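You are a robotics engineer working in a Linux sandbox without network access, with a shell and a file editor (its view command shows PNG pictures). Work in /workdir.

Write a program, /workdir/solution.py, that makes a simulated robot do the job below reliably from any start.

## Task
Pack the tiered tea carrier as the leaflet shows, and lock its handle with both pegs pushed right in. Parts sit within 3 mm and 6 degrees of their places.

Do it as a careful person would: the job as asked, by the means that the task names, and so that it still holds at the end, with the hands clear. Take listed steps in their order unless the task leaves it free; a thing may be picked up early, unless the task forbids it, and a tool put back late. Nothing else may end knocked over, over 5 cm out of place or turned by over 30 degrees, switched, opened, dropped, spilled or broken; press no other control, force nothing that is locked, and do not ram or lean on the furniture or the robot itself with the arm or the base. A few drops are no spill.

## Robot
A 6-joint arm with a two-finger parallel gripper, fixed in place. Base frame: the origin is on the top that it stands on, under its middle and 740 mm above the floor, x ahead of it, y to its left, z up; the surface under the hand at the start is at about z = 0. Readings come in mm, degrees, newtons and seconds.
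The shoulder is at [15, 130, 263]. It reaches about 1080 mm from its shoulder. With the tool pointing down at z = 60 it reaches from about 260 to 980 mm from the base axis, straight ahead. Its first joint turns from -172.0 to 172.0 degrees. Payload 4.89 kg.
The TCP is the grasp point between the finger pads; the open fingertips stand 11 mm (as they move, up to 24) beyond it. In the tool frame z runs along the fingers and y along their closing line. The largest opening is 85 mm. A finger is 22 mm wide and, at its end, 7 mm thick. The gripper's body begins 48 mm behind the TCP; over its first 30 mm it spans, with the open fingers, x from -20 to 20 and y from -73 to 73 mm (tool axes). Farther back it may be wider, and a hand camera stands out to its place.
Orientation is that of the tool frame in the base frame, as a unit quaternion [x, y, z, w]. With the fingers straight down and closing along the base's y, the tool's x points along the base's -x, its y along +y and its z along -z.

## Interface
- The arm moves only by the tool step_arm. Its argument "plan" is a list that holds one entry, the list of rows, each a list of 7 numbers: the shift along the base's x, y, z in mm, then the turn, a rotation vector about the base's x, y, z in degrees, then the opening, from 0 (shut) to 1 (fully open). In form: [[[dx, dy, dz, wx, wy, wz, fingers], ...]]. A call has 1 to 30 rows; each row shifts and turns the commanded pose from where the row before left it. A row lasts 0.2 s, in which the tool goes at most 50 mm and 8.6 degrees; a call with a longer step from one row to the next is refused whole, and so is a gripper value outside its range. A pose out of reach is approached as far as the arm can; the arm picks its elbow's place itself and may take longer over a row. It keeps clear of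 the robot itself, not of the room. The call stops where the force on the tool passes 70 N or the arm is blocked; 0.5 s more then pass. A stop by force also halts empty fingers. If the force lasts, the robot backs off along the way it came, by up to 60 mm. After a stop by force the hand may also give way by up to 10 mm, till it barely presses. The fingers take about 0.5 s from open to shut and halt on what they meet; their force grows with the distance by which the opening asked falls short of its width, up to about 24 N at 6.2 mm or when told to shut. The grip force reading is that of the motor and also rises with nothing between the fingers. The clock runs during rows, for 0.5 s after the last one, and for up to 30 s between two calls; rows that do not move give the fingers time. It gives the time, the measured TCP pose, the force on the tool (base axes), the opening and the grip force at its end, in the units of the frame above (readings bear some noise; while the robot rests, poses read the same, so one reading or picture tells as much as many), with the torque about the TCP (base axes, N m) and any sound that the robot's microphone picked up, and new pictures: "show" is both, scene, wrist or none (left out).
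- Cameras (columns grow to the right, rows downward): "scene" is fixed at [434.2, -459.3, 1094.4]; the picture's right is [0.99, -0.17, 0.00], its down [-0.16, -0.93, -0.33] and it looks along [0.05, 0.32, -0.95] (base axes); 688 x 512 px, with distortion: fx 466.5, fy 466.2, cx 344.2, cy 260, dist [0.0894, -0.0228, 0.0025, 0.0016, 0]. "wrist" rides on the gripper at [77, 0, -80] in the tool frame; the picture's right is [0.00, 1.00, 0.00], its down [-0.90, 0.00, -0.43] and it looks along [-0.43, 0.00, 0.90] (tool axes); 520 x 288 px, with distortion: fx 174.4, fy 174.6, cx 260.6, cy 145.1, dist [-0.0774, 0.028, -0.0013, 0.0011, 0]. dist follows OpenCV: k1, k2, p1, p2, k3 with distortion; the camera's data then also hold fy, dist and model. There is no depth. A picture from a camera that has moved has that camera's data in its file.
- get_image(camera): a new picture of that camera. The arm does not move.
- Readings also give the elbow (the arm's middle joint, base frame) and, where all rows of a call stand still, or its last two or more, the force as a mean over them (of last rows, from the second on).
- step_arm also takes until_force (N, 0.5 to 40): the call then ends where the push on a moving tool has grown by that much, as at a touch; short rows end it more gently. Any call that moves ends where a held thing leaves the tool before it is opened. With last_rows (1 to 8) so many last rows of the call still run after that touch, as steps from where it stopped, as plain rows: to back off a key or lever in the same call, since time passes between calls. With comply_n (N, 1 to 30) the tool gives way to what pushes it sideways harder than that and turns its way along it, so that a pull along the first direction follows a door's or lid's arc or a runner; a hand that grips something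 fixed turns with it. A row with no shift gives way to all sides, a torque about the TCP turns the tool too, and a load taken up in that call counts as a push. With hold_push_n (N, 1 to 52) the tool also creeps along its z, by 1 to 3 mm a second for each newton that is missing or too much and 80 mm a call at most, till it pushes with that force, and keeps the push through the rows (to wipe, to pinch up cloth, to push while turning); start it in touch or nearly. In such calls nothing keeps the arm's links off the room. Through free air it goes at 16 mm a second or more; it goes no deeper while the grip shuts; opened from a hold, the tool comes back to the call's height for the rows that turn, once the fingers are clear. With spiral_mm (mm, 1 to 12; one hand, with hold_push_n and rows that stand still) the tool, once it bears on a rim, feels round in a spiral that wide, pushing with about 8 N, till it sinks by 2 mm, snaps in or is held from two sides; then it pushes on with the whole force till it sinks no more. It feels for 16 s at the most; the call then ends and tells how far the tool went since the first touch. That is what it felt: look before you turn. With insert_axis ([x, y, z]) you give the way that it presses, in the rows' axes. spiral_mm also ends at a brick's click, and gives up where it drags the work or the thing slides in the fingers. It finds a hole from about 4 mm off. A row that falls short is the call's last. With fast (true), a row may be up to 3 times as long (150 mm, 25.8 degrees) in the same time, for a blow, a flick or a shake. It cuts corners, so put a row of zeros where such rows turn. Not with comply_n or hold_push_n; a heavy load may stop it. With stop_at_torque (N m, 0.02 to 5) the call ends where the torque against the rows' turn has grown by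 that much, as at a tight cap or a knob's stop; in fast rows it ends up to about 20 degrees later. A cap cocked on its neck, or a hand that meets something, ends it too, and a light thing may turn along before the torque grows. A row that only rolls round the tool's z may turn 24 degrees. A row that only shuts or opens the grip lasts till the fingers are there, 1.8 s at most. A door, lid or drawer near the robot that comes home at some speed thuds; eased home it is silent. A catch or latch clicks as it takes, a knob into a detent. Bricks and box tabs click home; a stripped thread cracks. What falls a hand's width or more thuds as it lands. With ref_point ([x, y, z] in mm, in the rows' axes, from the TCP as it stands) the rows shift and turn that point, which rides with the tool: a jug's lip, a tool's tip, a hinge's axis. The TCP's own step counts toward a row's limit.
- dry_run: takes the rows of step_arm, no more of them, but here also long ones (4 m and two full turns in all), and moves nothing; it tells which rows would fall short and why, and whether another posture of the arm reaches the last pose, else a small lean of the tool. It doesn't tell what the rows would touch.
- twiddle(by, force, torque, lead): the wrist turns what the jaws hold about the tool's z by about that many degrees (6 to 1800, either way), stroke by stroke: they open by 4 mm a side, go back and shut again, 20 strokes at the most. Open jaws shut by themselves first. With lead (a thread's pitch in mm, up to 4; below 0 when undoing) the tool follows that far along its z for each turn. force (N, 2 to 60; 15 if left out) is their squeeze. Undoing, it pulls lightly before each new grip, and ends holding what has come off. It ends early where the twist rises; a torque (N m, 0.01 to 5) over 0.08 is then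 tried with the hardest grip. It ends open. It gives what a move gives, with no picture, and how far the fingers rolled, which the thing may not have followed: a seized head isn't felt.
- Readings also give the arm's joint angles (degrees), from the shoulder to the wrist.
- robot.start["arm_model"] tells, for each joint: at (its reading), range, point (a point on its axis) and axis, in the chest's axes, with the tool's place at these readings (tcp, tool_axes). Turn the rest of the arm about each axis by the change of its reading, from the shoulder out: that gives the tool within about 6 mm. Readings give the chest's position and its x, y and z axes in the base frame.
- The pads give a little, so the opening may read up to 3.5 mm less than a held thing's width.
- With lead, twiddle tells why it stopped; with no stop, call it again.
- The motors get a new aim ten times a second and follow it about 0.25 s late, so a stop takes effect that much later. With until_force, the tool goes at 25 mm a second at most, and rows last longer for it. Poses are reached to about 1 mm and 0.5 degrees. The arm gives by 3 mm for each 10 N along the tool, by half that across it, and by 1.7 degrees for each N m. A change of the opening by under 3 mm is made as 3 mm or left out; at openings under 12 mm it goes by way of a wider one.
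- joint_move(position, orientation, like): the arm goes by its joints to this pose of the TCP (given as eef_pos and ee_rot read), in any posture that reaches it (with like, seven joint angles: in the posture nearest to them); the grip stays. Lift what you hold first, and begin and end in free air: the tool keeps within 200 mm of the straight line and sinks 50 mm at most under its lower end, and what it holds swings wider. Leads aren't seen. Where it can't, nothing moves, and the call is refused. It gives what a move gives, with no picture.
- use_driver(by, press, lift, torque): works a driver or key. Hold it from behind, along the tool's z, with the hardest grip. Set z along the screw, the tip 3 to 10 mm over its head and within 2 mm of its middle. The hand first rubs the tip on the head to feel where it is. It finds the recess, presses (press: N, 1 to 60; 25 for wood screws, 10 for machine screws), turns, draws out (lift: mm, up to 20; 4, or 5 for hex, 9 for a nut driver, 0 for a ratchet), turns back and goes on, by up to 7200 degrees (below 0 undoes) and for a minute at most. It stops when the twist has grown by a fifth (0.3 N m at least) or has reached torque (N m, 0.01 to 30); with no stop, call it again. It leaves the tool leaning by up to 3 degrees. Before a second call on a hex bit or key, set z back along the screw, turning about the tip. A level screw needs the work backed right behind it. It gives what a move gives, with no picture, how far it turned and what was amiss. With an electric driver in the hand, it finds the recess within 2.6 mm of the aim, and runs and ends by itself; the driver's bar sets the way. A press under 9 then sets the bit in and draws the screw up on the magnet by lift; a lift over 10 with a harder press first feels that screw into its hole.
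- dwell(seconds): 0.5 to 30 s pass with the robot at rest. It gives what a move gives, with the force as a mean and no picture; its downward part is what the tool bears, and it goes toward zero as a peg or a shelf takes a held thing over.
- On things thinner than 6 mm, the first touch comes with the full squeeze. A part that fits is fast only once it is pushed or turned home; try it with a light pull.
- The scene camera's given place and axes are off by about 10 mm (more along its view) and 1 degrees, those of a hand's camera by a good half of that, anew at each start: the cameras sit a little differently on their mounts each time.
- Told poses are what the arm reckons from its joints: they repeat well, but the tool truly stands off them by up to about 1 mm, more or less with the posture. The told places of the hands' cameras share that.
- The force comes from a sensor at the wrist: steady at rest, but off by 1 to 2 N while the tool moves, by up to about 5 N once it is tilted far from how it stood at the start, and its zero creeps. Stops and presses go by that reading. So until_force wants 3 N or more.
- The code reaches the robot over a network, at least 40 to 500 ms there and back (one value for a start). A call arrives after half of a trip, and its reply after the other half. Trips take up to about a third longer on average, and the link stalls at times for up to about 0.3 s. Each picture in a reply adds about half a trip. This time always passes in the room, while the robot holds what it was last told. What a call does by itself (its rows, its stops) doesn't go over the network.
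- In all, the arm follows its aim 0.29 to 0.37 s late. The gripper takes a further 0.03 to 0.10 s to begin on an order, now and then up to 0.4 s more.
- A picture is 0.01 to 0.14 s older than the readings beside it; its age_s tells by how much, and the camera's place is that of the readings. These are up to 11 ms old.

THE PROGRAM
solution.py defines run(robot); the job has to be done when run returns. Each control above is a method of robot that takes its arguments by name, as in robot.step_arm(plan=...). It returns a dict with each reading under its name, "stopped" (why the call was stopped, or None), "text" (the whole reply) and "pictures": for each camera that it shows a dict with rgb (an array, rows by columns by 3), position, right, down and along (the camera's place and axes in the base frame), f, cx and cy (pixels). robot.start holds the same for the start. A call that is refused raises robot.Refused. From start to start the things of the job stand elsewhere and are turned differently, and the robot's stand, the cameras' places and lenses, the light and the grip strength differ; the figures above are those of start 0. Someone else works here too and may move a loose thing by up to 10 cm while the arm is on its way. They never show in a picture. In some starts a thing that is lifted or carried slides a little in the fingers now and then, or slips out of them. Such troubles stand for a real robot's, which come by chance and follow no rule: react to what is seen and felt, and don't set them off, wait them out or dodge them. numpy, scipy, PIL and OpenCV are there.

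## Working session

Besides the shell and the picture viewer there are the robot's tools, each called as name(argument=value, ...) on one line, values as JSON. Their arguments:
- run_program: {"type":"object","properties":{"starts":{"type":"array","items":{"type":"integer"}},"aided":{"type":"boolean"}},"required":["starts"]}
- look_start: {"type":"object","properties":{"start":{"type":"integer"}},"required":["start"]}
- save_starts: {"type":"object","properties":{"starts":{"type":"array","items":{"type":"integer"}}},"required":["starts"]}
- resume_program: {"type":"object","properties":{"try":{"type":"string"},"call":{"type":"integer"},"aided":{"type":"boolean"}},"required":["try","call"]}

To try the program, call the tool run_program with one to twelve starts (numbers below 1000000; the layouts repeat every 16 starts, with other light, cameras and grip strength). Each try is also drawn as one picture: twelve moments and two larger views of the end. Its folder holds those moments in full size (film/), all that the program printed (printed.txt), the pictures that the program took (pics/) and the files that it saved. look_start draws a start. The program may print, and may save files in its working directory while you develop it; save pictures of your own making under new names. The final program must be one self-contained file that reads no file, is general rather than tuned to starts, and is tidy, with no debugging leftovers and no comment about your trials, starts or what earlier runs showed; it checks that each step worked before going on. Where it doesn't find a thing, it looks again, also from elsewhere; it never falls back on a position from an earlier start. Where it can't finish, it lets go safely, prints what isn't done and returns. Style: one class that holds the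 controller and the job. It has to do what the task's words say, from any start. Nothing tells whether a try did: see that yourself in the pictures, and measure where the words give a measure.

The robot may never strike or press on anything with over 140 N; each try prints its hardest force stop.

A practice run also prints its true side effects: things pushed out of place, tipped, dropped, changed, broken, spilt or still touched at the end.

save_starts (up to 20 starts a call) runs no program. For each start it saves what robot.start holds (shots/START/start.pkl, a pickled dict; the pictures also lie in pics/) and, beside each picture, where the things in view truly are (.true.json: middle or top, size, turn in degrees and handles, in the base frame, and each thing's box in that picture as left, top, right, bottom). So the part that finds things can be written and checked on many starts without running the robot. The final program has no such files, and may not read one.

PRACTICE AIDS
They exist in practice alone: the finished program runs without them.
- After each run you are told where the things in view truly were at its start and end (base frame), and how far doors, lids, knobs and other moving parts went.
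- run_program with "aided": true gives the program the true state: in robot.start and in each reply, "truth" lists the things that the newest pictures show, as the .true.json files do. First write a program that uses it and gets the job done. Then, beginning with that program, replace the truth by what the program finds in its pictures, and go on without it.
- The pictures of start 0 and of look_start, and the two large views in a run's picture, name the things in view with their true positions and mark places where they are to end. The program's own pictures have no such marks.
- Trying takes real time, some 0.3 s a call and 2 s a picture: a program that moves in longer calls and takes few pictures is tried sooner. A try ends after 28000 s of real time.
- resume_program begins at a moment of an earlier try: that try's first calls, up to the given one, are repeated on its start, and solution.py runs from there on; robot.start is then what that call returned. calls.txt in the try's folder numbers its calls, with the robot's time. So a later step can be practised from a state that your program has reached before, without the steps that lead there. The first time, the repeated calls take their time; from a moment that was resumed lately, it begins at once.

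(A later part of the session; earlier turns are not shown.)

View /workdir/v/leaf0.png

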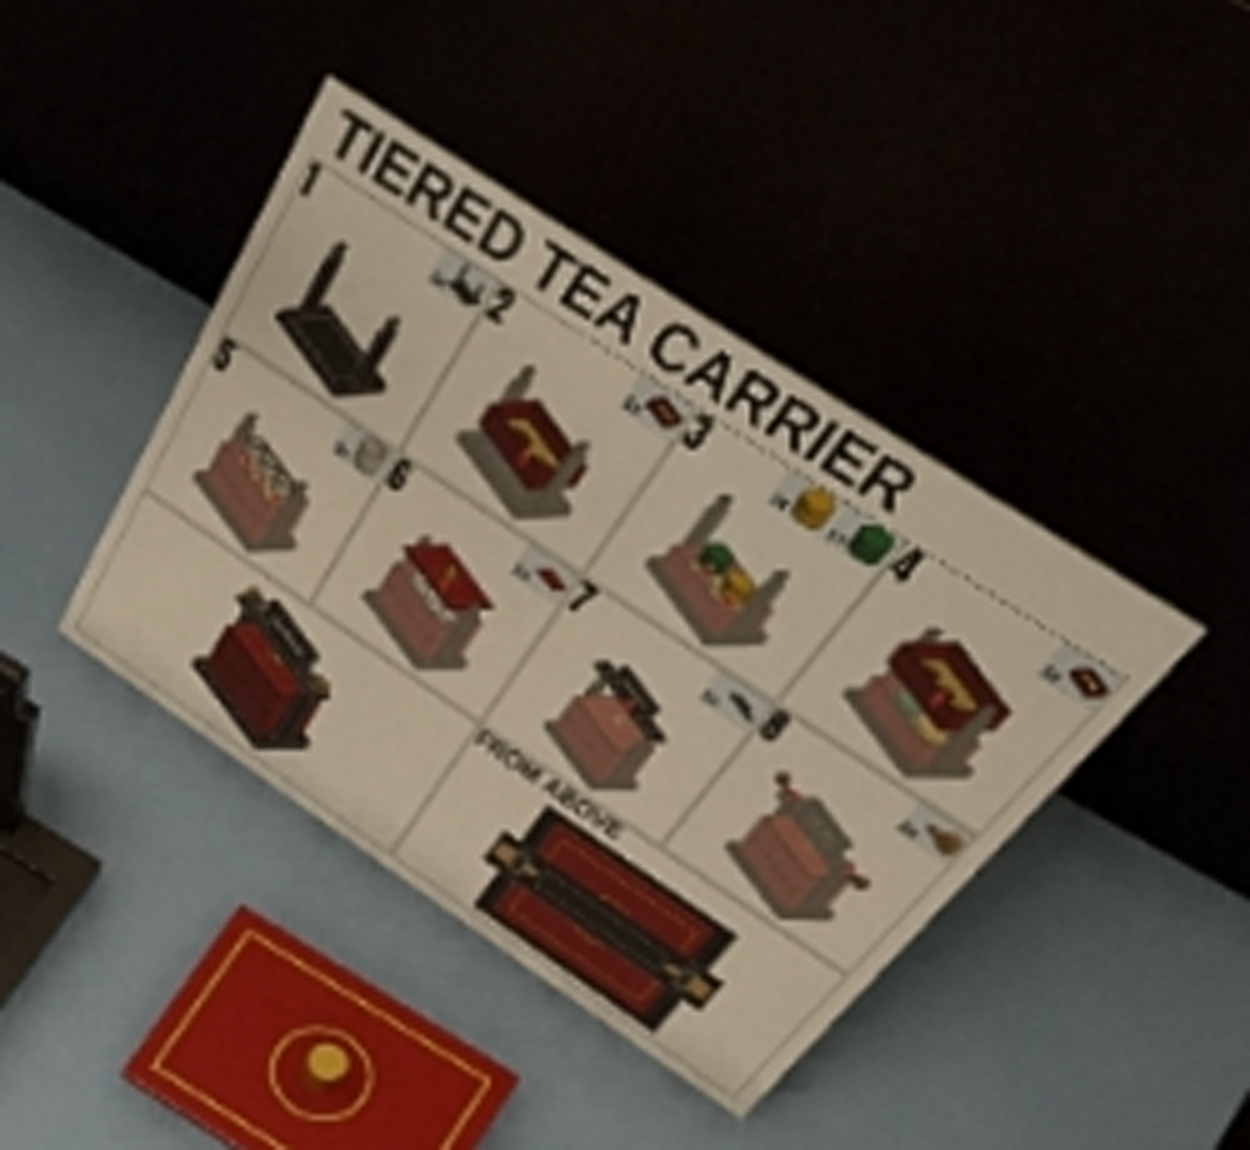

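View /workdir/v/sc0.png

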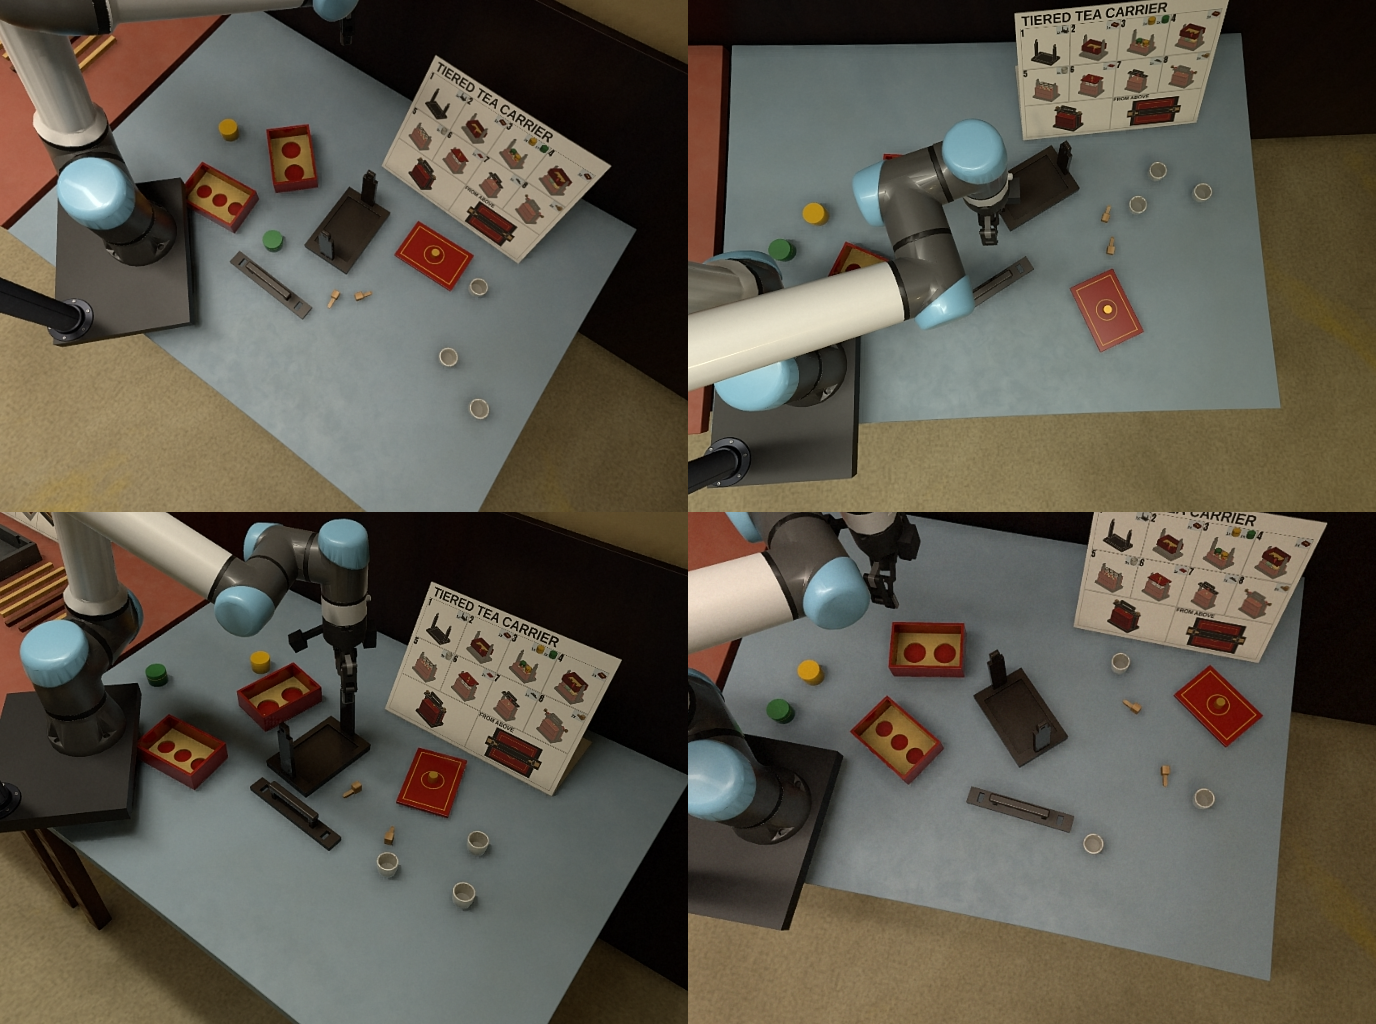

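View /workdir/v/sc1.png

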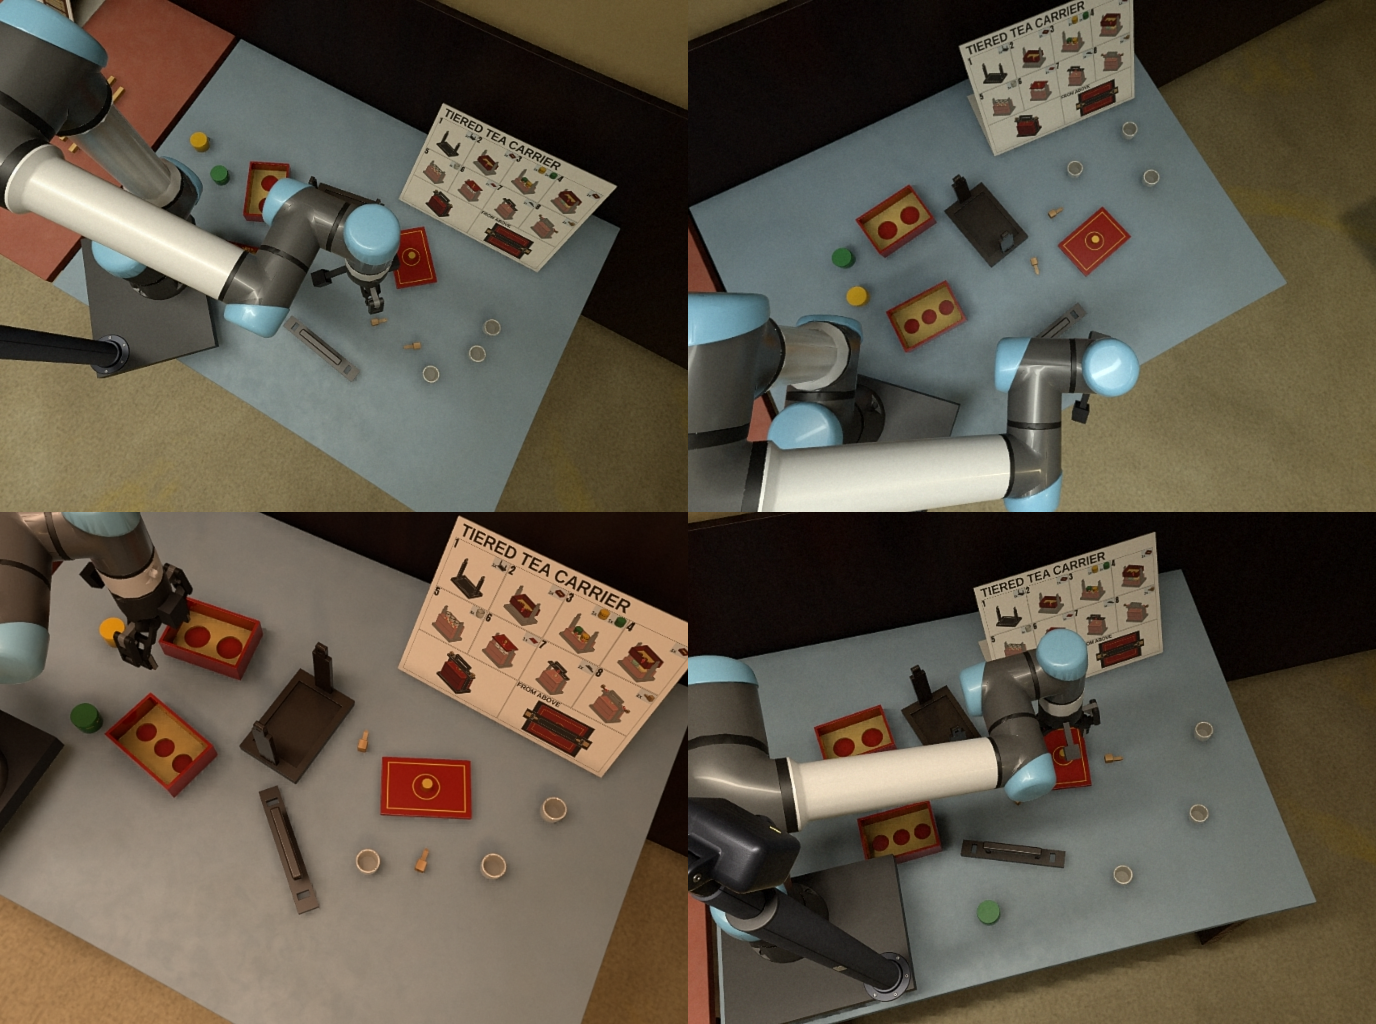

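View /workdir/v/sc2.png

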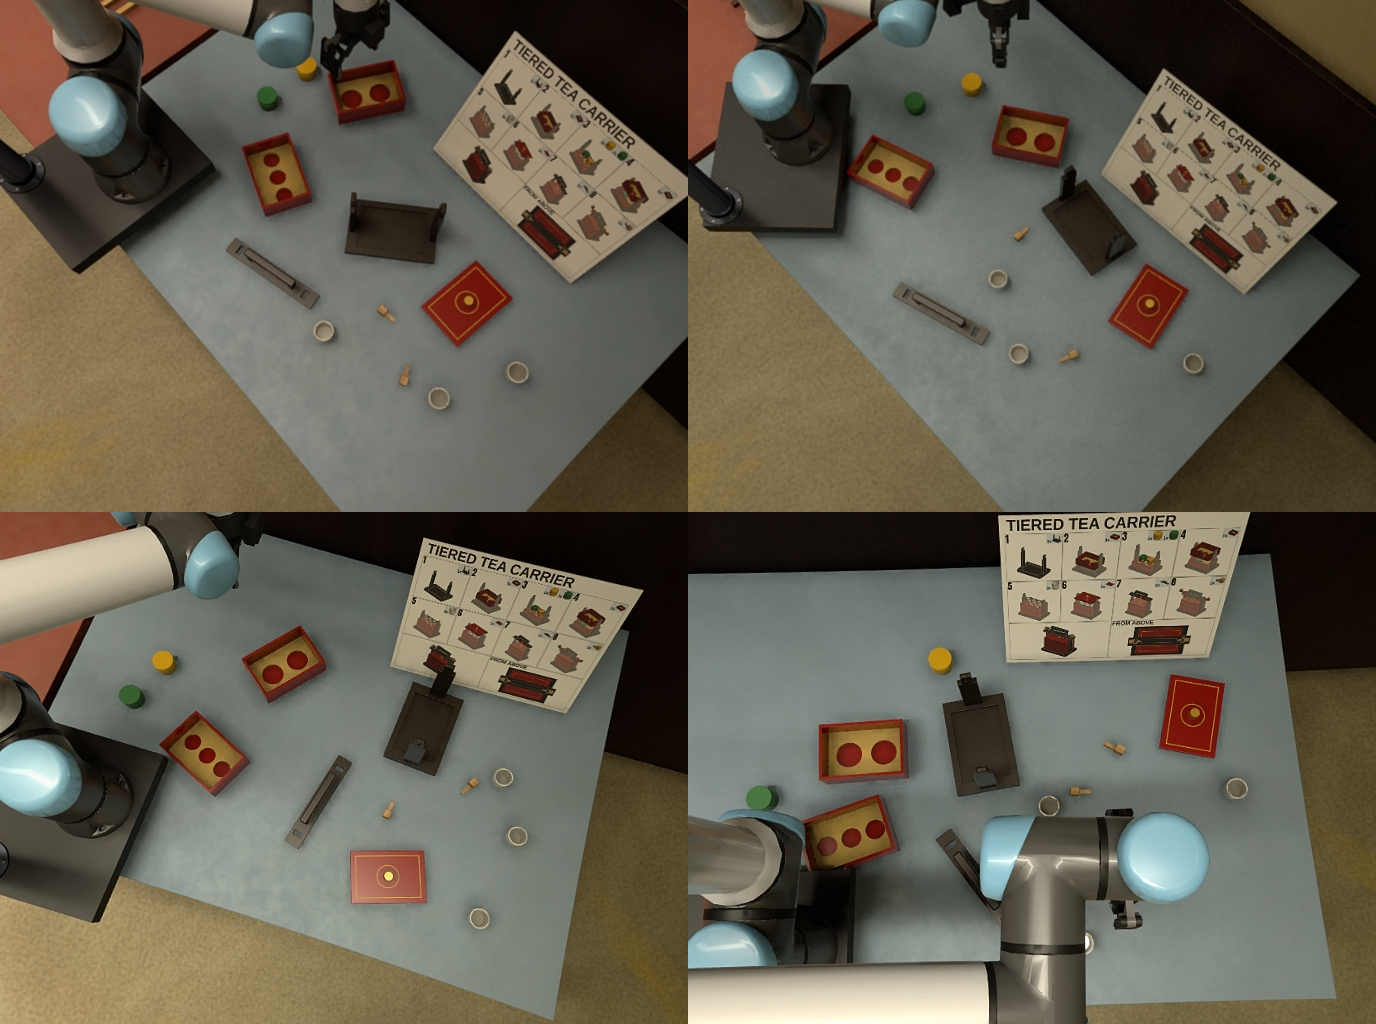

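View /workdir/v/sc3.png

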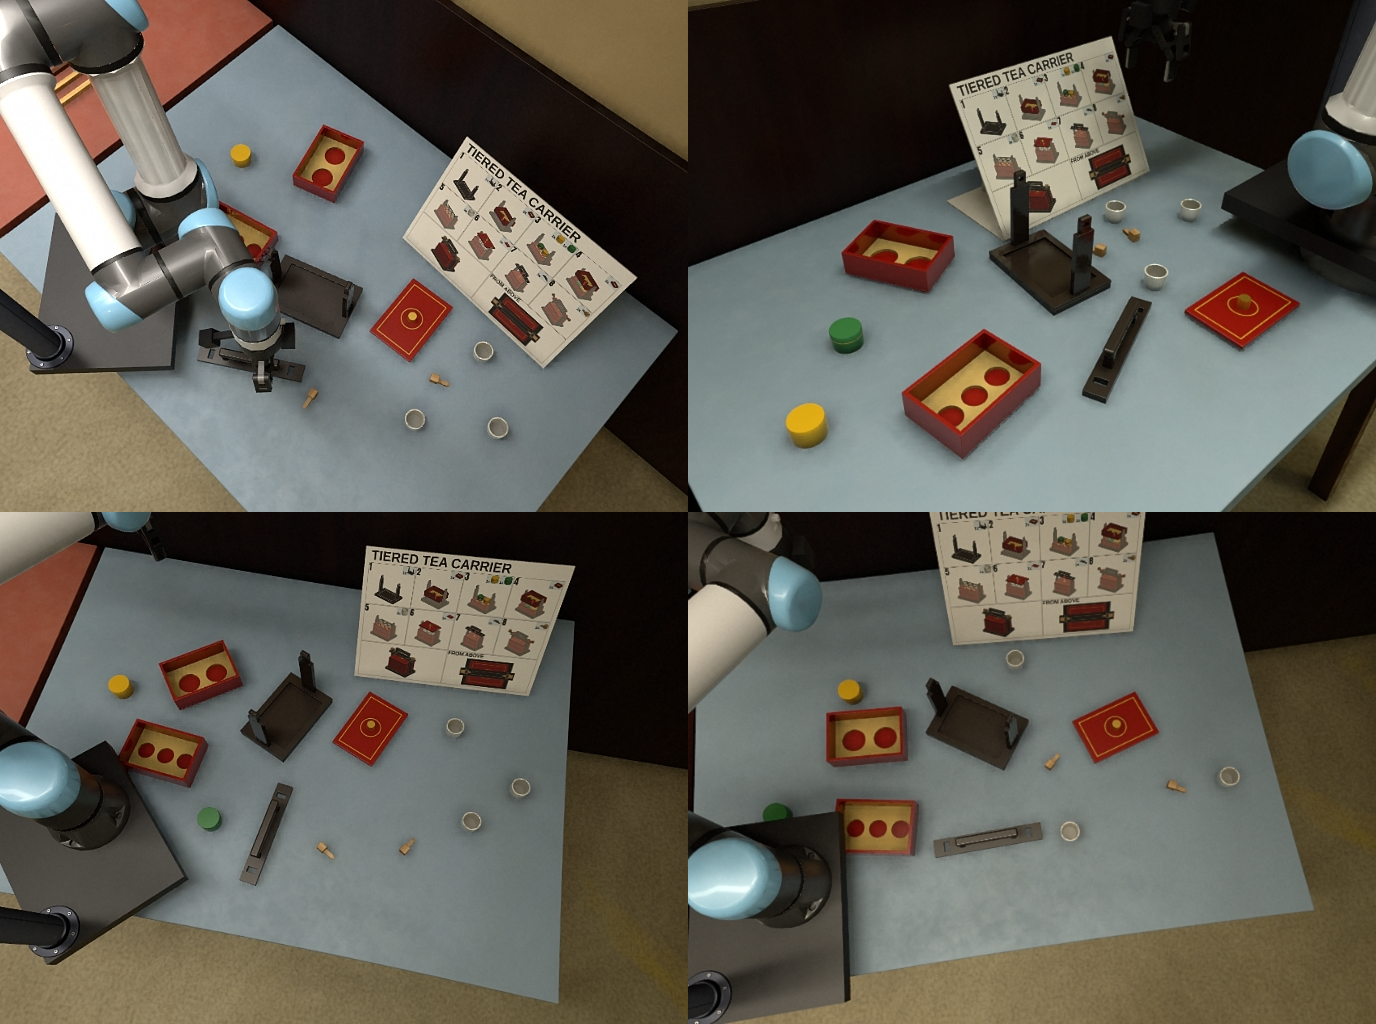

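```bash
cd /workdir; python3 -c "
import json,pickle,math
for s in range(16):
    t=json.load(open(f'/workdir/shots/{s}/pics/000_scene.true.json'))
    d=pickle.load(open(f'/workdir/shots/{s}/start.pkl','rb'))
    print(s,d['eef_pos'],d['pictures']['scene']['position'],d['pictures']['scene']['f'], len(t['things']))
    print('   ',' '.join(f\"{x['name'].split()[0][:3]}{x['name'].split()[-1][:3]}({x['centre'][0]:.0f},{x['centre'][1]:.0f},{x['yaw']:.0f}|r{math.hypot(*x['centre'][:2]):.0f})\" for x in t['things']))
"
```

```text
0 [563.5, 315.5, 310.5] [ 434.2 -459.3 1094.4] 466.5 12
    carfra(523,-25,46|r524) cadtie(413,185,-90|r453) grecad(337,-29,-76|r338) yelcad(260,300,5|r397) cuptie(218,104,-40|r242) tascup(729,-485,174|r876) tascup(691,-370,-95|r784) tascup(798,-224,94|r829) carlid(719,-125,136|r730) carhan(317,-134,133|r344) locpeg(458,-195,52|r498) locpeg(533,-196,-171|r568)
1 [447.6, 268.0, 306.7] [ 496.    37.6 1159.7] 510.9 12
    carfra(527,391,30|r656) cadtie(240,387,86|r455) grecad(-42,260,19|r263) yelcad(30,341,-3|r342) cuptie(157,185,-25|r243) tascup(773,337,-111|r843) tascup(925,361,-128|r993) tascup(825,417,147|r924) carlid(689,97,-67|r696) carhan(420,154,-149|r447) locpeg(704,324,-111|r775) locpeg(710,247,-103|r752)
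2 [575.9, -106.4, 271.8] [  448.  -1035.9  1119.4] 681.0 13
    carfra(526,-50,37|r528) cadtie(454,126,-149|r471) grecad(168,248,143|r300) yelcad(416,263,-148|r492) cuptie(234,-16,-41|r235) tascup(624,-353,40|r717) tascup(749,-434,125|r866) tascup(804,-327,40|r868) carlid(755,-155,-118|r771) carhan(460,-197,-50|r500) locpeg(583,-157,28|r604) locpeg(644,-276,-114|r701) tealea(909,-5,-45|r909)
3 [270.9, 382.0, 345.9] [ 611.8 -106.7 1150. ] 550.1 12
    carfra(483,305,133|r571) cadtie(251,415,-170|r485) grecad(-31,213,-30|r215) yelcad(6,314,-121|r314) cuptie(237,195,-30|r307) tascup(677,466,163|r822) tascup(893,194,-128|r914) tascup(686,56,2|r688) carlid(902,412,141|r992) carhan(524,101,-5|r534) locpeg(719,378,-27|r812) locpeg(813,231,99|r845)
4 [511.7, -203.4, 349.1] [ 430.3 -382.5 1193.2] 453.1 12
    carfra(543,62,145|r547) cadtie(351,172,-109|r391) grecad(231,262,-46|r349) yelcad(196,378,-78|r426) cuptie(248,-25,-29|r249) tascup(639,-411,-139|r760) tascup(766,-393,-90|r861) tascup(824,-341,43|r892) carlid(685,-106,85|r693) carhan(389,-279,127|r479) locpeg(554,-251,178|r608) locpeg(617,-335,-8|r702)
5 [313.7, -441.5, 262.2] [ 299.5 -318.3 1175.8] 463.2 12
    carfra(587,-134,56|r602) cadtie(526,83,-37|r533) grecad(398,180,97|r437) yelcad(317,111,-75|r336) cuptie(318,-71,-45|r326) tascup(794,-316,-103|r855) tascup(826,-513,-115|r972) tascup(941,-426,-158|r1033) carlid(623,-417,148|r750) carhan(353,-367,145|r509) locpeg(516,-289,34|r591) locpeg(672,-300,138|r736)
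6 [299.8, 310.5, 258.2] [ 783.1  -43.2 1095.7] 637.6 12
    carfra(473,367,83|r599) cadtie(244,446,-174|r508) grecad(124,200,142|r235) yelcad(67,375,-99|r381) cuptie(279,215,-14|r352) tascup(894,280,61|r937) tascup(949,419,121|r1037) tascup(704,191,-18|r729) carlid(736,362,-156|r820) carhan(568,154,137|r589) locpeg(596,395,-76|r715) locpeg(786,241,-86|r822)
7 [228.4, -582.9, 322.0] [-287.9 -431.8 1447.9] 681.0 12
    carfra(454,-368,-161|r584) cadtie(466,-166,-82|r495) grecad(2,-381,154|r381) yelcad(326,-173,177|r369) cuptie(212,-228,-87|r311) tascup(296,-954,171|r999) tascup(105,-877,-33|r883) tascup(12,-676,92|r676) carlid(318,-625,-7|r701) carhan(118,-459,-111|r474) locpeg(244,-510,120|r565) locpeg(285,-738,83|r791)
8 [262.2, 431.0, 272.7] [ 748.3  -11.  1102.1] 528.7 12
    carfra(497,329,-140|r596) cadtie(210,520,-119|r561) grecad(61,342,-7|r347) yelcad(61,465,-73|r469) cuptie(229,228,-23|r323) tascup(812,146,-125|r825) tascup(880,295,162|r928) tascup(563,69,-153|r567) carlid(718,331,-93|r791) carhan(391,74,12|r398) locpeg(624,191,-174|r653) locpeg(736,133,-61|r748)
9 [512.9, 62.0, 364.1] [ 586.5 -719.1 1448.4] 681.0 12
    carfra(701,-173,-54|r722) cadtie(566,44,-12|r568) grecad(289,133,-165|r318) yelcad(422,186,63|r461) cuptie(249,-52,-27|r254) tascup(500,-305,56|r586) tascup(913,-482,102|r1032) tascup(548,-468,17|r721) carlid(828,-355,-124|r901) carhan(376,-377,151|r532) locpeg(550,-189,-132|r582) locpeg(653,-470,22|r805)
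10 [238.0, 475.3, 316.1] [ 603.8  -47.  1139.7] 510.7 12
    carfra(657,384,85|r761) cadtie(303,432,-130|r528) grecad(-6,252,-24|r252) yelcad(33,354,132|r356) cuptie(206,172,-25|r268) tascup(871,12,20|r871) tascup(853,318,-140|r910) tascup(910,200,-65|r932) carlid(671,36,-162|r672) carhan(479,149,76|r502) locpeg(635,178,-100|r659) locpeg(791,281,59|r839)
11 [579.4, 100.8, 350.9] [ 461.8   79.6 1133.8] 563.9 12
    carfra(378,370,98|r529) cadtie(150,360,2|r390) grecad(-45,277,85|r281) yelcad(301,548,138|r625) cuptie(124,194,17|r230) tascup(557,-19,-173|r557) tascup(871,255,61|r908) tascup(508,235,177|r560) carlid(808,412,-103|r907) carhan(366,101,126|r380) locpeg(574,265,178|r632) locpeg(646,353,-30|r736)
12 [358.3, -253.8, 295.7] [ 464.5 -582.7 1429. ] 681.0 11
    carfra(428,-41,-26|r430) cadtie(473,290,-118|r555) yelcad(262,321,43|r414) cuptie(256,94,-32|r273) tascup(636,-320,27|r712) tascup(791,-181,-87|r811) tascup(802,-339,-3|r871) carlid(647,-101,49|r655) carhan(298,-189,-14|r353) locpeg(422,-270,56|r501) locpeg(698,-238,156|r737)
13 [150.5, -421.5, 276.2] [1082.3  310.3  704.9] 630.9 13
    carfra(467,-342,-95|r579) cadtie(655,-527,-60|r841) grecad(821,-413,68|r919) yelcad(939,-293,61|r984) cuptie(743,-192,-171|r767) tascup(350,-196,61|r401) tascup(131,-292,116|r320) tascup(249,-384,-86|r458) carlid(293,-59,179|r299) carhan(509,-132,24|r526) locpeg(359,-333,106|r490) locpeg(269,-325,77|r422) tealea(257,-561,180|r617)
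14 [432.5, 291.7, 359.6] [ 309.9 -516.6 1128. ] 520.4 12
    carfra(514,9,-160|r514) cadtie(400,208,-9|r451) grecad(241,-113,-2|r266) yelcad(228,290,164|r369) cuptie(231,77,-51|r243) tascup(816,-241,-61|r851) tascup(705,-436,-153|r829) tascup(842,-436,40|r948) carlid(660,-127,-158|r672) carhan(329,-205,38|r388) locpeg(412,-312,104|r517) locpeg(566,-401,-167|r694)
15 [190.3, 450.5, 334.1] [ 496.7 -129.3 1135.3] 542.3 12
    carfra(434,298,-34|r526) cadtie(197,303,-3|r361) grecad(0,160,-102|r160) yelcad(163,418,12|r449) cuptie(202,102,-10|r226) tascup(600,36,164|r601) tascup(949,106,38|r955) tascup(538,443,176|r697) carlid(737,256,-162|r780) carhan(428,46,2|r430) locpeg(590,198,-137|r622) locpeg(844,102,151|r850)
```

```bash
cd /workdir; python3 -c "
import cv2,numpy as np
im=cv2.imread('shots/13/pics/000_scene.png')
g=(255*(im/255.)**0.6).astype(np.uint8)
cv2.imwrite('v/a.png',cv2.resize(g[150:420,280:630],None,fx=4,fy=4,interpolation=cv2.INTER_CUBIC))
im=cv2.imread('shots/6/pics/000_scene.png')
g=(255*(im/255.)**0.7).astype(np.uint8)
cv2.imwrite('v/b.png',cv2.resize(g[0:280,390:688],None,fx=4,fy=4,interpolation=cv2.INTER_CUBIC))
"
```

```text
(no output)
```

View /workdir/v/a.png

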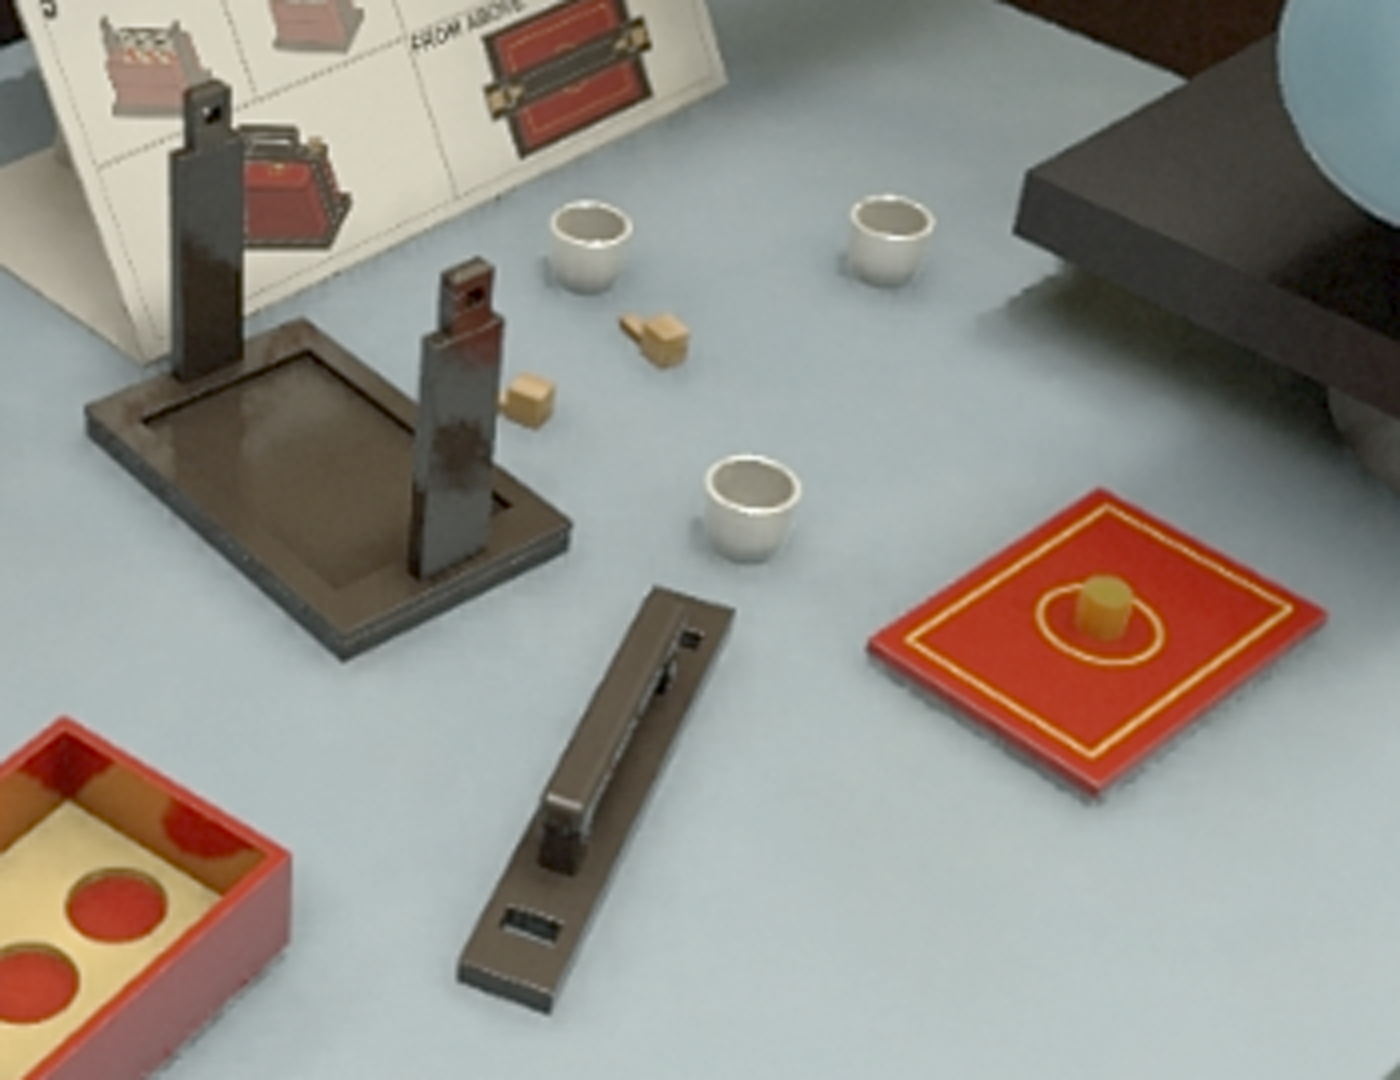

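View /workdir/v/b.png

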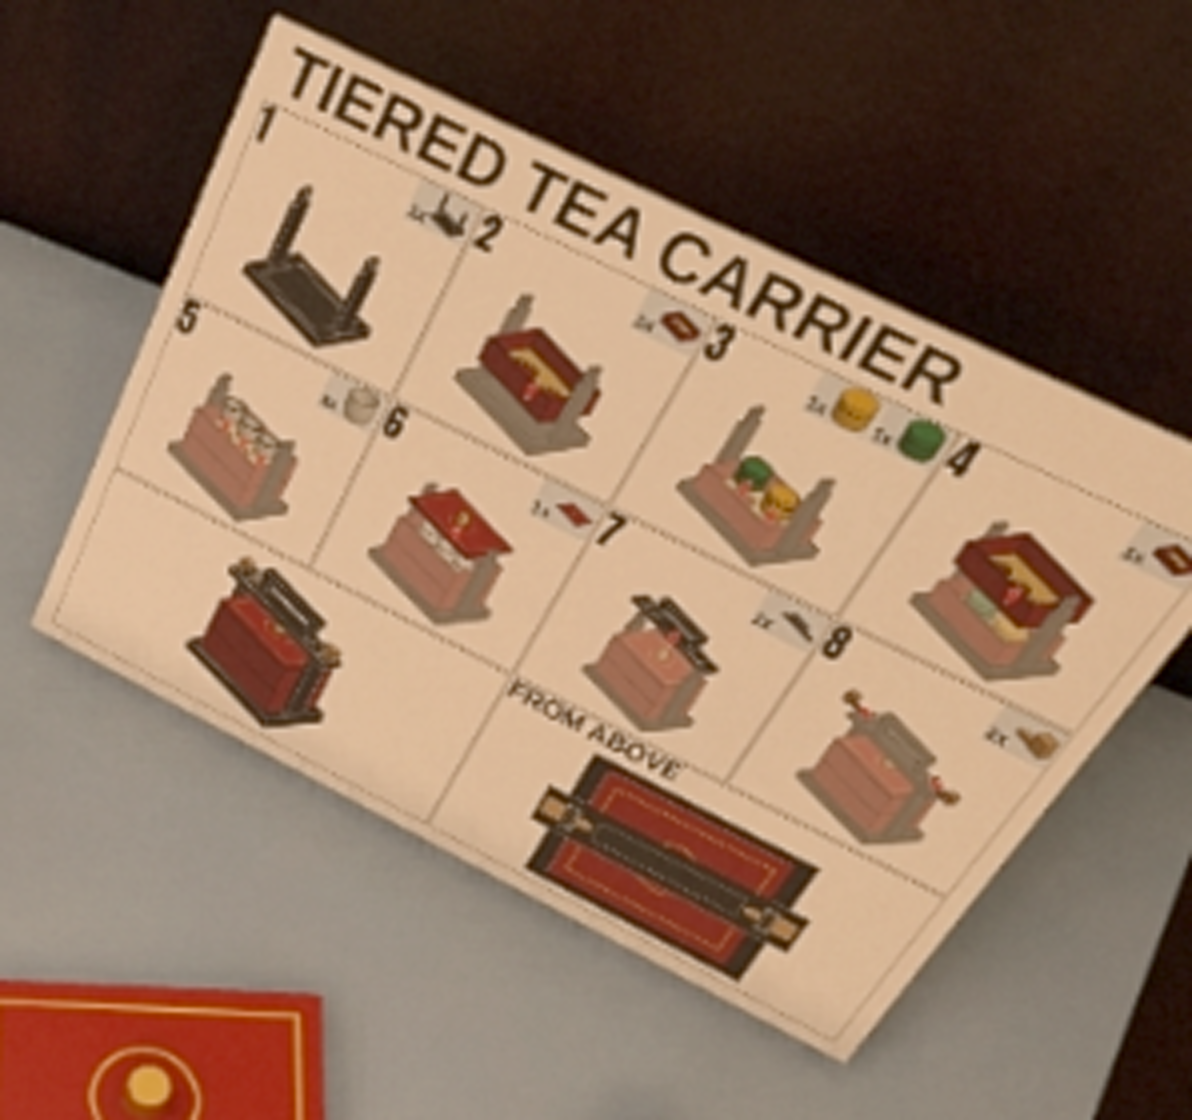

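```bash
cd /workdir; mkdir -p dev; cat > dev/base.py <<'EOF'
import numpy as np, pickle, os, time
from scipy.spatial.transform import Rotation as Rot

def tool_R(yaw, tilt=0.0, roll=0.0):
    """yaw: direction of tool x (camera side) in base; tilt about tool y."""
    a=np.radians(yaw)
    x=np.array([np.cos(a),np.sin(a),0]); z=np.array([0,0,-1.]); y=np.cross(z,x)
    R=np.stack([x,y,z],1)
    return R@Rot.from_rotvec([0,np.radians(tilt),0]).as_matrix()@Rot.from_rotvec([np.radians(roll),0,0]).as_matrix()

class Arm:
    def __init__(s,robot):
        s.r=robot; s.last=robot.start; s.grip=1.0; s.shots=[]
    @property
    def p(s): return np.array(s.last['eef_pos'],float)
    @property
    def R(s): return Rot.from_quat(s.last['ee_rot']).as_matrix()
    def rows(s,p,R,step=45,turn=8):
        d=np.asarray(p,float)-s.p; w=Rot.from_matrix(R@s.R.T).as_rotvec(degrees=True)
        n=int(max(1,np.ceil(np.linalg.norm(d)/step),np.ceil(np.linalg.norm(w)/turn)))
        return [[*map(float,d/n),*map(float,w/n),s.grip]]*n
    def go(s,p,R=None,show=None,step=45,still=0,**kw):
        R=s.R if R is None else R
        rows=s.rows(p,R,step)+[[0,0,0,0,0,0,s.grip]]*still
        while rows:
            k=dict(kw)
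            if show and len(rows)<=30: k['show']=show
            s.last=s.r.step_arm(plan=[rows[:30]],**k); rows=rows[30:]
            if s.last['stopped']: print('STOP',s.last['stopped']); break
        print('go',np.round(p,1),'->',s.last['eef_pos'],'ang err %.2f'%np.degrees(Rot.from_matrix(R@s.R.T).magnitude()),s.last['joint angles'],s.last['wrist_force'],s.last['time_s'])
        if show: s.keep()
        return s.last
    def keep(s,tag=''):
        s.shots.append(dict({k:v for k,v in s.last.items()},tag=tag))
    def save(s,name='shots.pkl'):
        pickle.dump(s.shots,open(name,'wb'))
EOF
cat > dev/ex1.py <<'EOF'

def run(robot):
    print(os.getcwd(), os.listdir('.'), os.path.exists('/workdir/dev'))
    a=Arm(robot)
    T={}
    tr=robot.start['truth']
    print(type(tr), tr)
    things=tr['things'] if isinstance(tr,dict) else tr
    for t in things: T.setdefault(t['name'],[]).append(t)
    def view(target,yaw,tilt,dist,show='wrist'):
        R=tool_R(yaw,tilt)
        along=R@np.array([-0.43,0,0.90]); cam=np.array(target)-dist*along
        p=cam-R@np.array([77,0,-80.])
        a.go(p,R,show=show,still=1)
    a.go([500,100,330],tool_R(180),show='both')
    print(a.last['text'])
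    print(a.last.keys())
    # leaflet
    view([770,150,130],225,-20,330)
    view([770,150,130],225,-20,240,'both')
    a.go([500,0,330],tool_R(180))
    c=T['carrier frame'][0]['centre']
    view([c[0],c[1],60],136,0,330)
    view([c[0],c[1],60],226,0,330)
    view([c[0],c[1],60],226,25,300)
    view([c[0],c[1],60],180,0,300,'both')
    a.go([500,0,330],tool_R(180))
    c=T['carrier lid'][0]['centre']
    a.go([620,-170,250],tool_R(180))
    view([c[0],c[1],10],180,0,200)
    view([c[0],c[1],10],226,0,170)
    view([c[0],c[1],10],136,0,170)
    view([c[0],c[1],10],136,25,170)
    a.save()
EOF
cat dev/base.py dev/ex1.py > solution.py
```

```text
(no output)
```

run_program(starts=[0], aided=true)

```text
start 0: the program ran to its end; ended at 30 s after 14 calls; force stops 0; side effects: none; picture: runs/002_start0/film.png
truly, at the start (base frame, mm): carrier frame middle [523.0, -25.0, 84.0], turned 46.0 degrees; caddy tier middle [413.0, 185.0, 26.0], turned -90.0 degrees; green tea caddy middle [337.0, -29.0, 17.0], turned -76.0 degrees; yellow tea caddy middle [260.0, 300.0, 17.0], turned 5.0 degrees; cup tier middle [218.0, 104.0, 26.0], turned -40.0 degrees; tasting cup middle [729.0, -485.0, 17.0], turned 174.0 degrees; tasting cup middle [691.0, -370.0, 17.0], turned -95.0 degrees; tasting cup middle [798.0, -224.0, 17.0], turned 94.0 degrees; carrier lid middle [719.0, -125.0, 16.0], turned 136.0 degrees; carrier handle middle [317.0, -134.0, 26.0], turned 133.0 degrees; locking peg middle [458.0, -195.0, 10.0], turned 52.0 degrees; locking peg middle [533.0, -196.0, 10.0], turned -171.0 degrees
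truly, at the end (base frame, mm): carrier frame middle [523.0, -25.0, 84.0], turned 46.0 degrees; caddy tier middle [413.0, 185.0, 26.0], turned -90.0 degrees; green tea caddy middle [337.0, -29.0, 17.0], turned -76.0 degrees; cup tier middle [218.0, 104.0, 26.0], turned -40.0 degrees; tasting cup middle [729.0, -485.0, 17.0], turned 174.0 degrees; tasting cup middle [691.0, -370.0, 17.0], turned -95.0 degrees; tasting cup middle [798.0, -224.0, 17.0], turned 94.0 degrees; carrier lid middle [719.0, -125.0, 16.0], turned 136.0 degrees; carrier handle middle [317.0, -134.0, 26.0], turned 133.0 degrees; locking peg middle [458.0, -195.0, 10.0], turned 52.0 degrees; locking peg middle [533.0, -196.0, 10.0], turned -171.0 degrees; tea carrier leaflet middle [850.0, 45.0, 133.0], turned -49.0 degrees
0.0], 'size': [43.0, 16.0, 20.0], 'yaw': -171.0, 'tilt': 0, 'foot_top_z': [0.0, 20.0]}]
go [500 100 330] -> [499.5, 100.0, 330.2] ang err 0.34 [-4.6, -6.2, 0.0, 113.1, 107.1, 89.8, -4.7] [0.1, 0.5, 0.4] 1.9
time_s: 1.9
eef_pos: [499.5, 100.0, 330.2]
ee_rot: [-0.001, 1.0, 0.002, 0.002]
wrist_force: [0.1, 0.5, 0.4]
torque: [-0.08, 0.02, 0.0]
opening: 85.2
grasp_force: 0.1
joint angles: [-4.6, -6.2, 0.0, 113.1, 107.1, 89.8, -4.7]
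elbow: [15.0, 10.9, 686.1]
joints allow a turn about the tool's z of: [180.0, -170.0]
chest position: [-0.0, -0.1, 263.2]
chest axes: [[1.0, 0.0, 0.0], [0.0, 1.0, 0.0], [0.0, 0.0, 1.0]]
dict_keys(['stopped', 'text', 'time_s', 'eef_pos', 'ee_rot', 'wrist_force', 'torque', 'opening', 'grasp_force', 'joint angles', 'elbow', "joints allow a turn about the tool's z of", 'chest position', 'chest axes', 'truth', 'pictures'])
go [674.4  54.4 311.7] -> [675.3, 54.0, 311.4] ang err 0.41 [-14.2, 11.4, 0.0, 102.5, 124.3, 73.4, -57.6] [0.6, 0.3, 0.1] 4.2
go [719.7  99.7 248.8] -> [719.1, 100.5, 249.0] ang err 0.22 [-8.9, 21.3, 0.0, 100.0, 133.4, 74.0, -52.0] [0.5, -0.1, 0.4] 5.5
go [500   0 330] -> [500.4, -1.0, 329.9] ang err 0.36 [-17.9, -7.8, 0.0, 114.5, 107.1, 89.8, -18.0] [0.3, 0.1, 0.0] 7.6
go [476.3  20.1 277. ] -> [476.1, 21.1, 277.8] ang err 0.17 [-15.8, -8.3, 0.0, 123.0, 114.7, 90.1, 28.4] [0.2, -0.1, 0.5] 9.6
go [477.9 -71.7 277. ] -> [478.5, -72.3, 276.4] ang err 0.15 [-28.1, -7.0, 0.0, 122.1, 115.1, 90.1, -74.0] [0.4, 0.5, 0.4] 12.9
go [546.   -1.1 254.2] -> [546.5, -0.5, 254.0] ang err 0.36 [-6.2, 13.6, 0.0, 103.1, 100.6, 109.8, -49.4] [-0.4, -0.5, -0.1] 14.6
go [471. -25. 250.] -> [470.8, -24.7, 249.1] ang err 0.28 [-22.6, -7.1, 0.0, 126.7, 119.8, 89.8, -22.5] [0.1, 0.3, -0.1] 16.9
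go [500   0 330] -> [499.2, 0.1, 330.3] ang err 0.23 [-17.8, -7.9, 0.0, 114.5, 106.8, 90.0, -17.8] [0.4, -0.2, -0.1] 18.0
go [ 620 -170  250] -> [620.7, -170.1, 250.5] ang err 0.32 [-30.0, 16.6, 0.0, 100.3, 116.9, 90.3, -30.0] [-0.1, 0.1, 0.4] 20.5
go [ 710. -125.  110.] -> [710.0, -125.7, 109.5] ang err 0.34 [-22.7, 36.1, 0.0, 94.4, 130.4, 89.7, -22.7] [0.6, 0.6, 0.2] 23.0
go [ 721.7 -122.2   83. ] -> [721.6, -122.6, 83.4] ang err 0.29 [-22.0, 39.6, 0.0, 93.0, 132.5, 89.9, -68.3] [0.2, 0.0, 0.1] 25.1
go [ 721.8 -127.7   83. ] -> [722.0, -127.0, 83.4] ang err 0.23 [-22.3, 39.7, 0.0, 92.7, 132.3, 90.0, 21.8] [0.3, 0.0, 0.2] 28.3
go [ 743.7 -148.9   74.5] -> [743.8, -149.0, 75.5] ang err 0.38 [-25.9, 52.9, 0.0, 65.0, 94.2, 82.8, 16.5] [0.1, 0.5, 0.8] 30.0
```

```bash
cd /workdir; ls -R runs/002_start0 | head -80; head -c 600 runs/002_start0/printed.txt; echo; cat runs/002_start0/calls.txt | cut -c1-200 | head; cat > dev/mont.py <<'EOF'
import sys,cv2,numpy as np,glob
def mont(files,out,cols=2,scale=1.3,gamma=0.7):
    ims=[]
    for f in files:
        im=cv2.imread(f) if isinstance(f,str) else f
        im=(255*(im/255.)**gamma).astype(np.uint8)
        im=cv2.resize(im,None,fx=scale,fy=scale,interpolation=cv2.INTER_CUBIC)
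        if isinstance(f,str): cv2.putText(im,f.split('/')[-1][:3],(4,16),0,0.55,(0,255,255),1)
        ims.append(im)
    h=max(i.shape[0] for i in ims); w=max(i.shape[1] for i in ims)
    ims=[cv2.copyMakeBorder(i,0,h-i.shape[0],0,w-i.shape[1],0) for i in ims]
    while len(ims)%cols: ims.append(np.zeros_like(ims[0]))
    cv2.imwrite(out,np.vstack([np.hstack(ims[i:i+cols]) for i in range(0,len(ims),cols)]))
if __name__=='__main__':
    mont(sys.argv[4:],sys.argv[1],int(sys.argv[2]),float(sys.argv[3]))
EOF
```

```text
runs/002_start0:
calls.txt
film
film.png
pics
printed.txt
shots.pkl
solution.py

runs/002_start0/film:
00_0s.png
01_2s.png
02_2s.png
03_5s.png
04_13s.png
05_13s.png
06_17s.png
07_17s.png
08_23s.png
09_28s.png
10_28s.png
11_30s.png

runs/002_start0/pics:
000_scene.json
000_scene.png
000_wrist.json
000_wrist.png
001_scene.json
001_scene.png
001_wrist.json
001_wrist.png
002_wrist.json
002_wrist.png
003_scene.json
003_scene.png
003_wrist.json
003_wrist.png
005_wrist.json
005_wrist.png
006_wrist.json
006_wrist.png
008_wrist.json
008_wrist.png
009_scene.json
009_scene.png
009_wrist.json
009_wrist.png
012_wrist.json
012_wrist.png
014_wrist.json
014_wrist.png
015_wrist.json
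015_wrist.png
017_wrist.json
017_wrist.png
/workdir/runs/002_start0 ['.link', 'solution.py', 'printed.txt', 'pics'] True
<class 'list'> [{'name': 'carrier frame', 'centre': [523.0, -25.0, 84.0], 'size': [194.0, 126.0, 168.0], 'yaw': 46.0, 'tilt': 0, 'foot_top_z': [0.0, 168.0]}, {'name': 'caddy tier', 'centre': [413.0, 185.0, 26.0], 'size': [160.0, 110.0, 51.0], 'yaw': -90.0, 'tilt': 0, 'foot_top_z': [0.0, 51.0]}, {'name': 'green tea caddy', 'centre': [337.0, -29.0, 17.0], 'size': [48.0, 48.0, 33.0], 'yaw': -76.0, 'tilt': 0, 'foot_top_z': [0.0, 33.0]}, {'name': 'yellow tea caddy', 'centre': [260.0, 300.0, 17.0], 'size': [48.0, 48.0, 33.
1 1.9 s step_arm
2 4.2 s step_arm
3 5.5 s step_arm
4 7.6 s step_arm
5 9.6 s step_arm
6 12.9 s step_arm
7 14.6 s step_arm
8 16.9 s step_arm
9 18.0 s step_arm
10 20.5 s step_arm
```

```bash
cd /workdir; P=runs/002_start0/pics; python3 dev/mont.py v/a.png 2 1.5 $P/003_wrist.png $P/005_wrist.png $P/006_wrist.png $P/008_wrist.png $P/009_wrist.png $P/012_wrist.png $P/015_wrist.png $P/017_wrist.png
```

```text
(no output)
```

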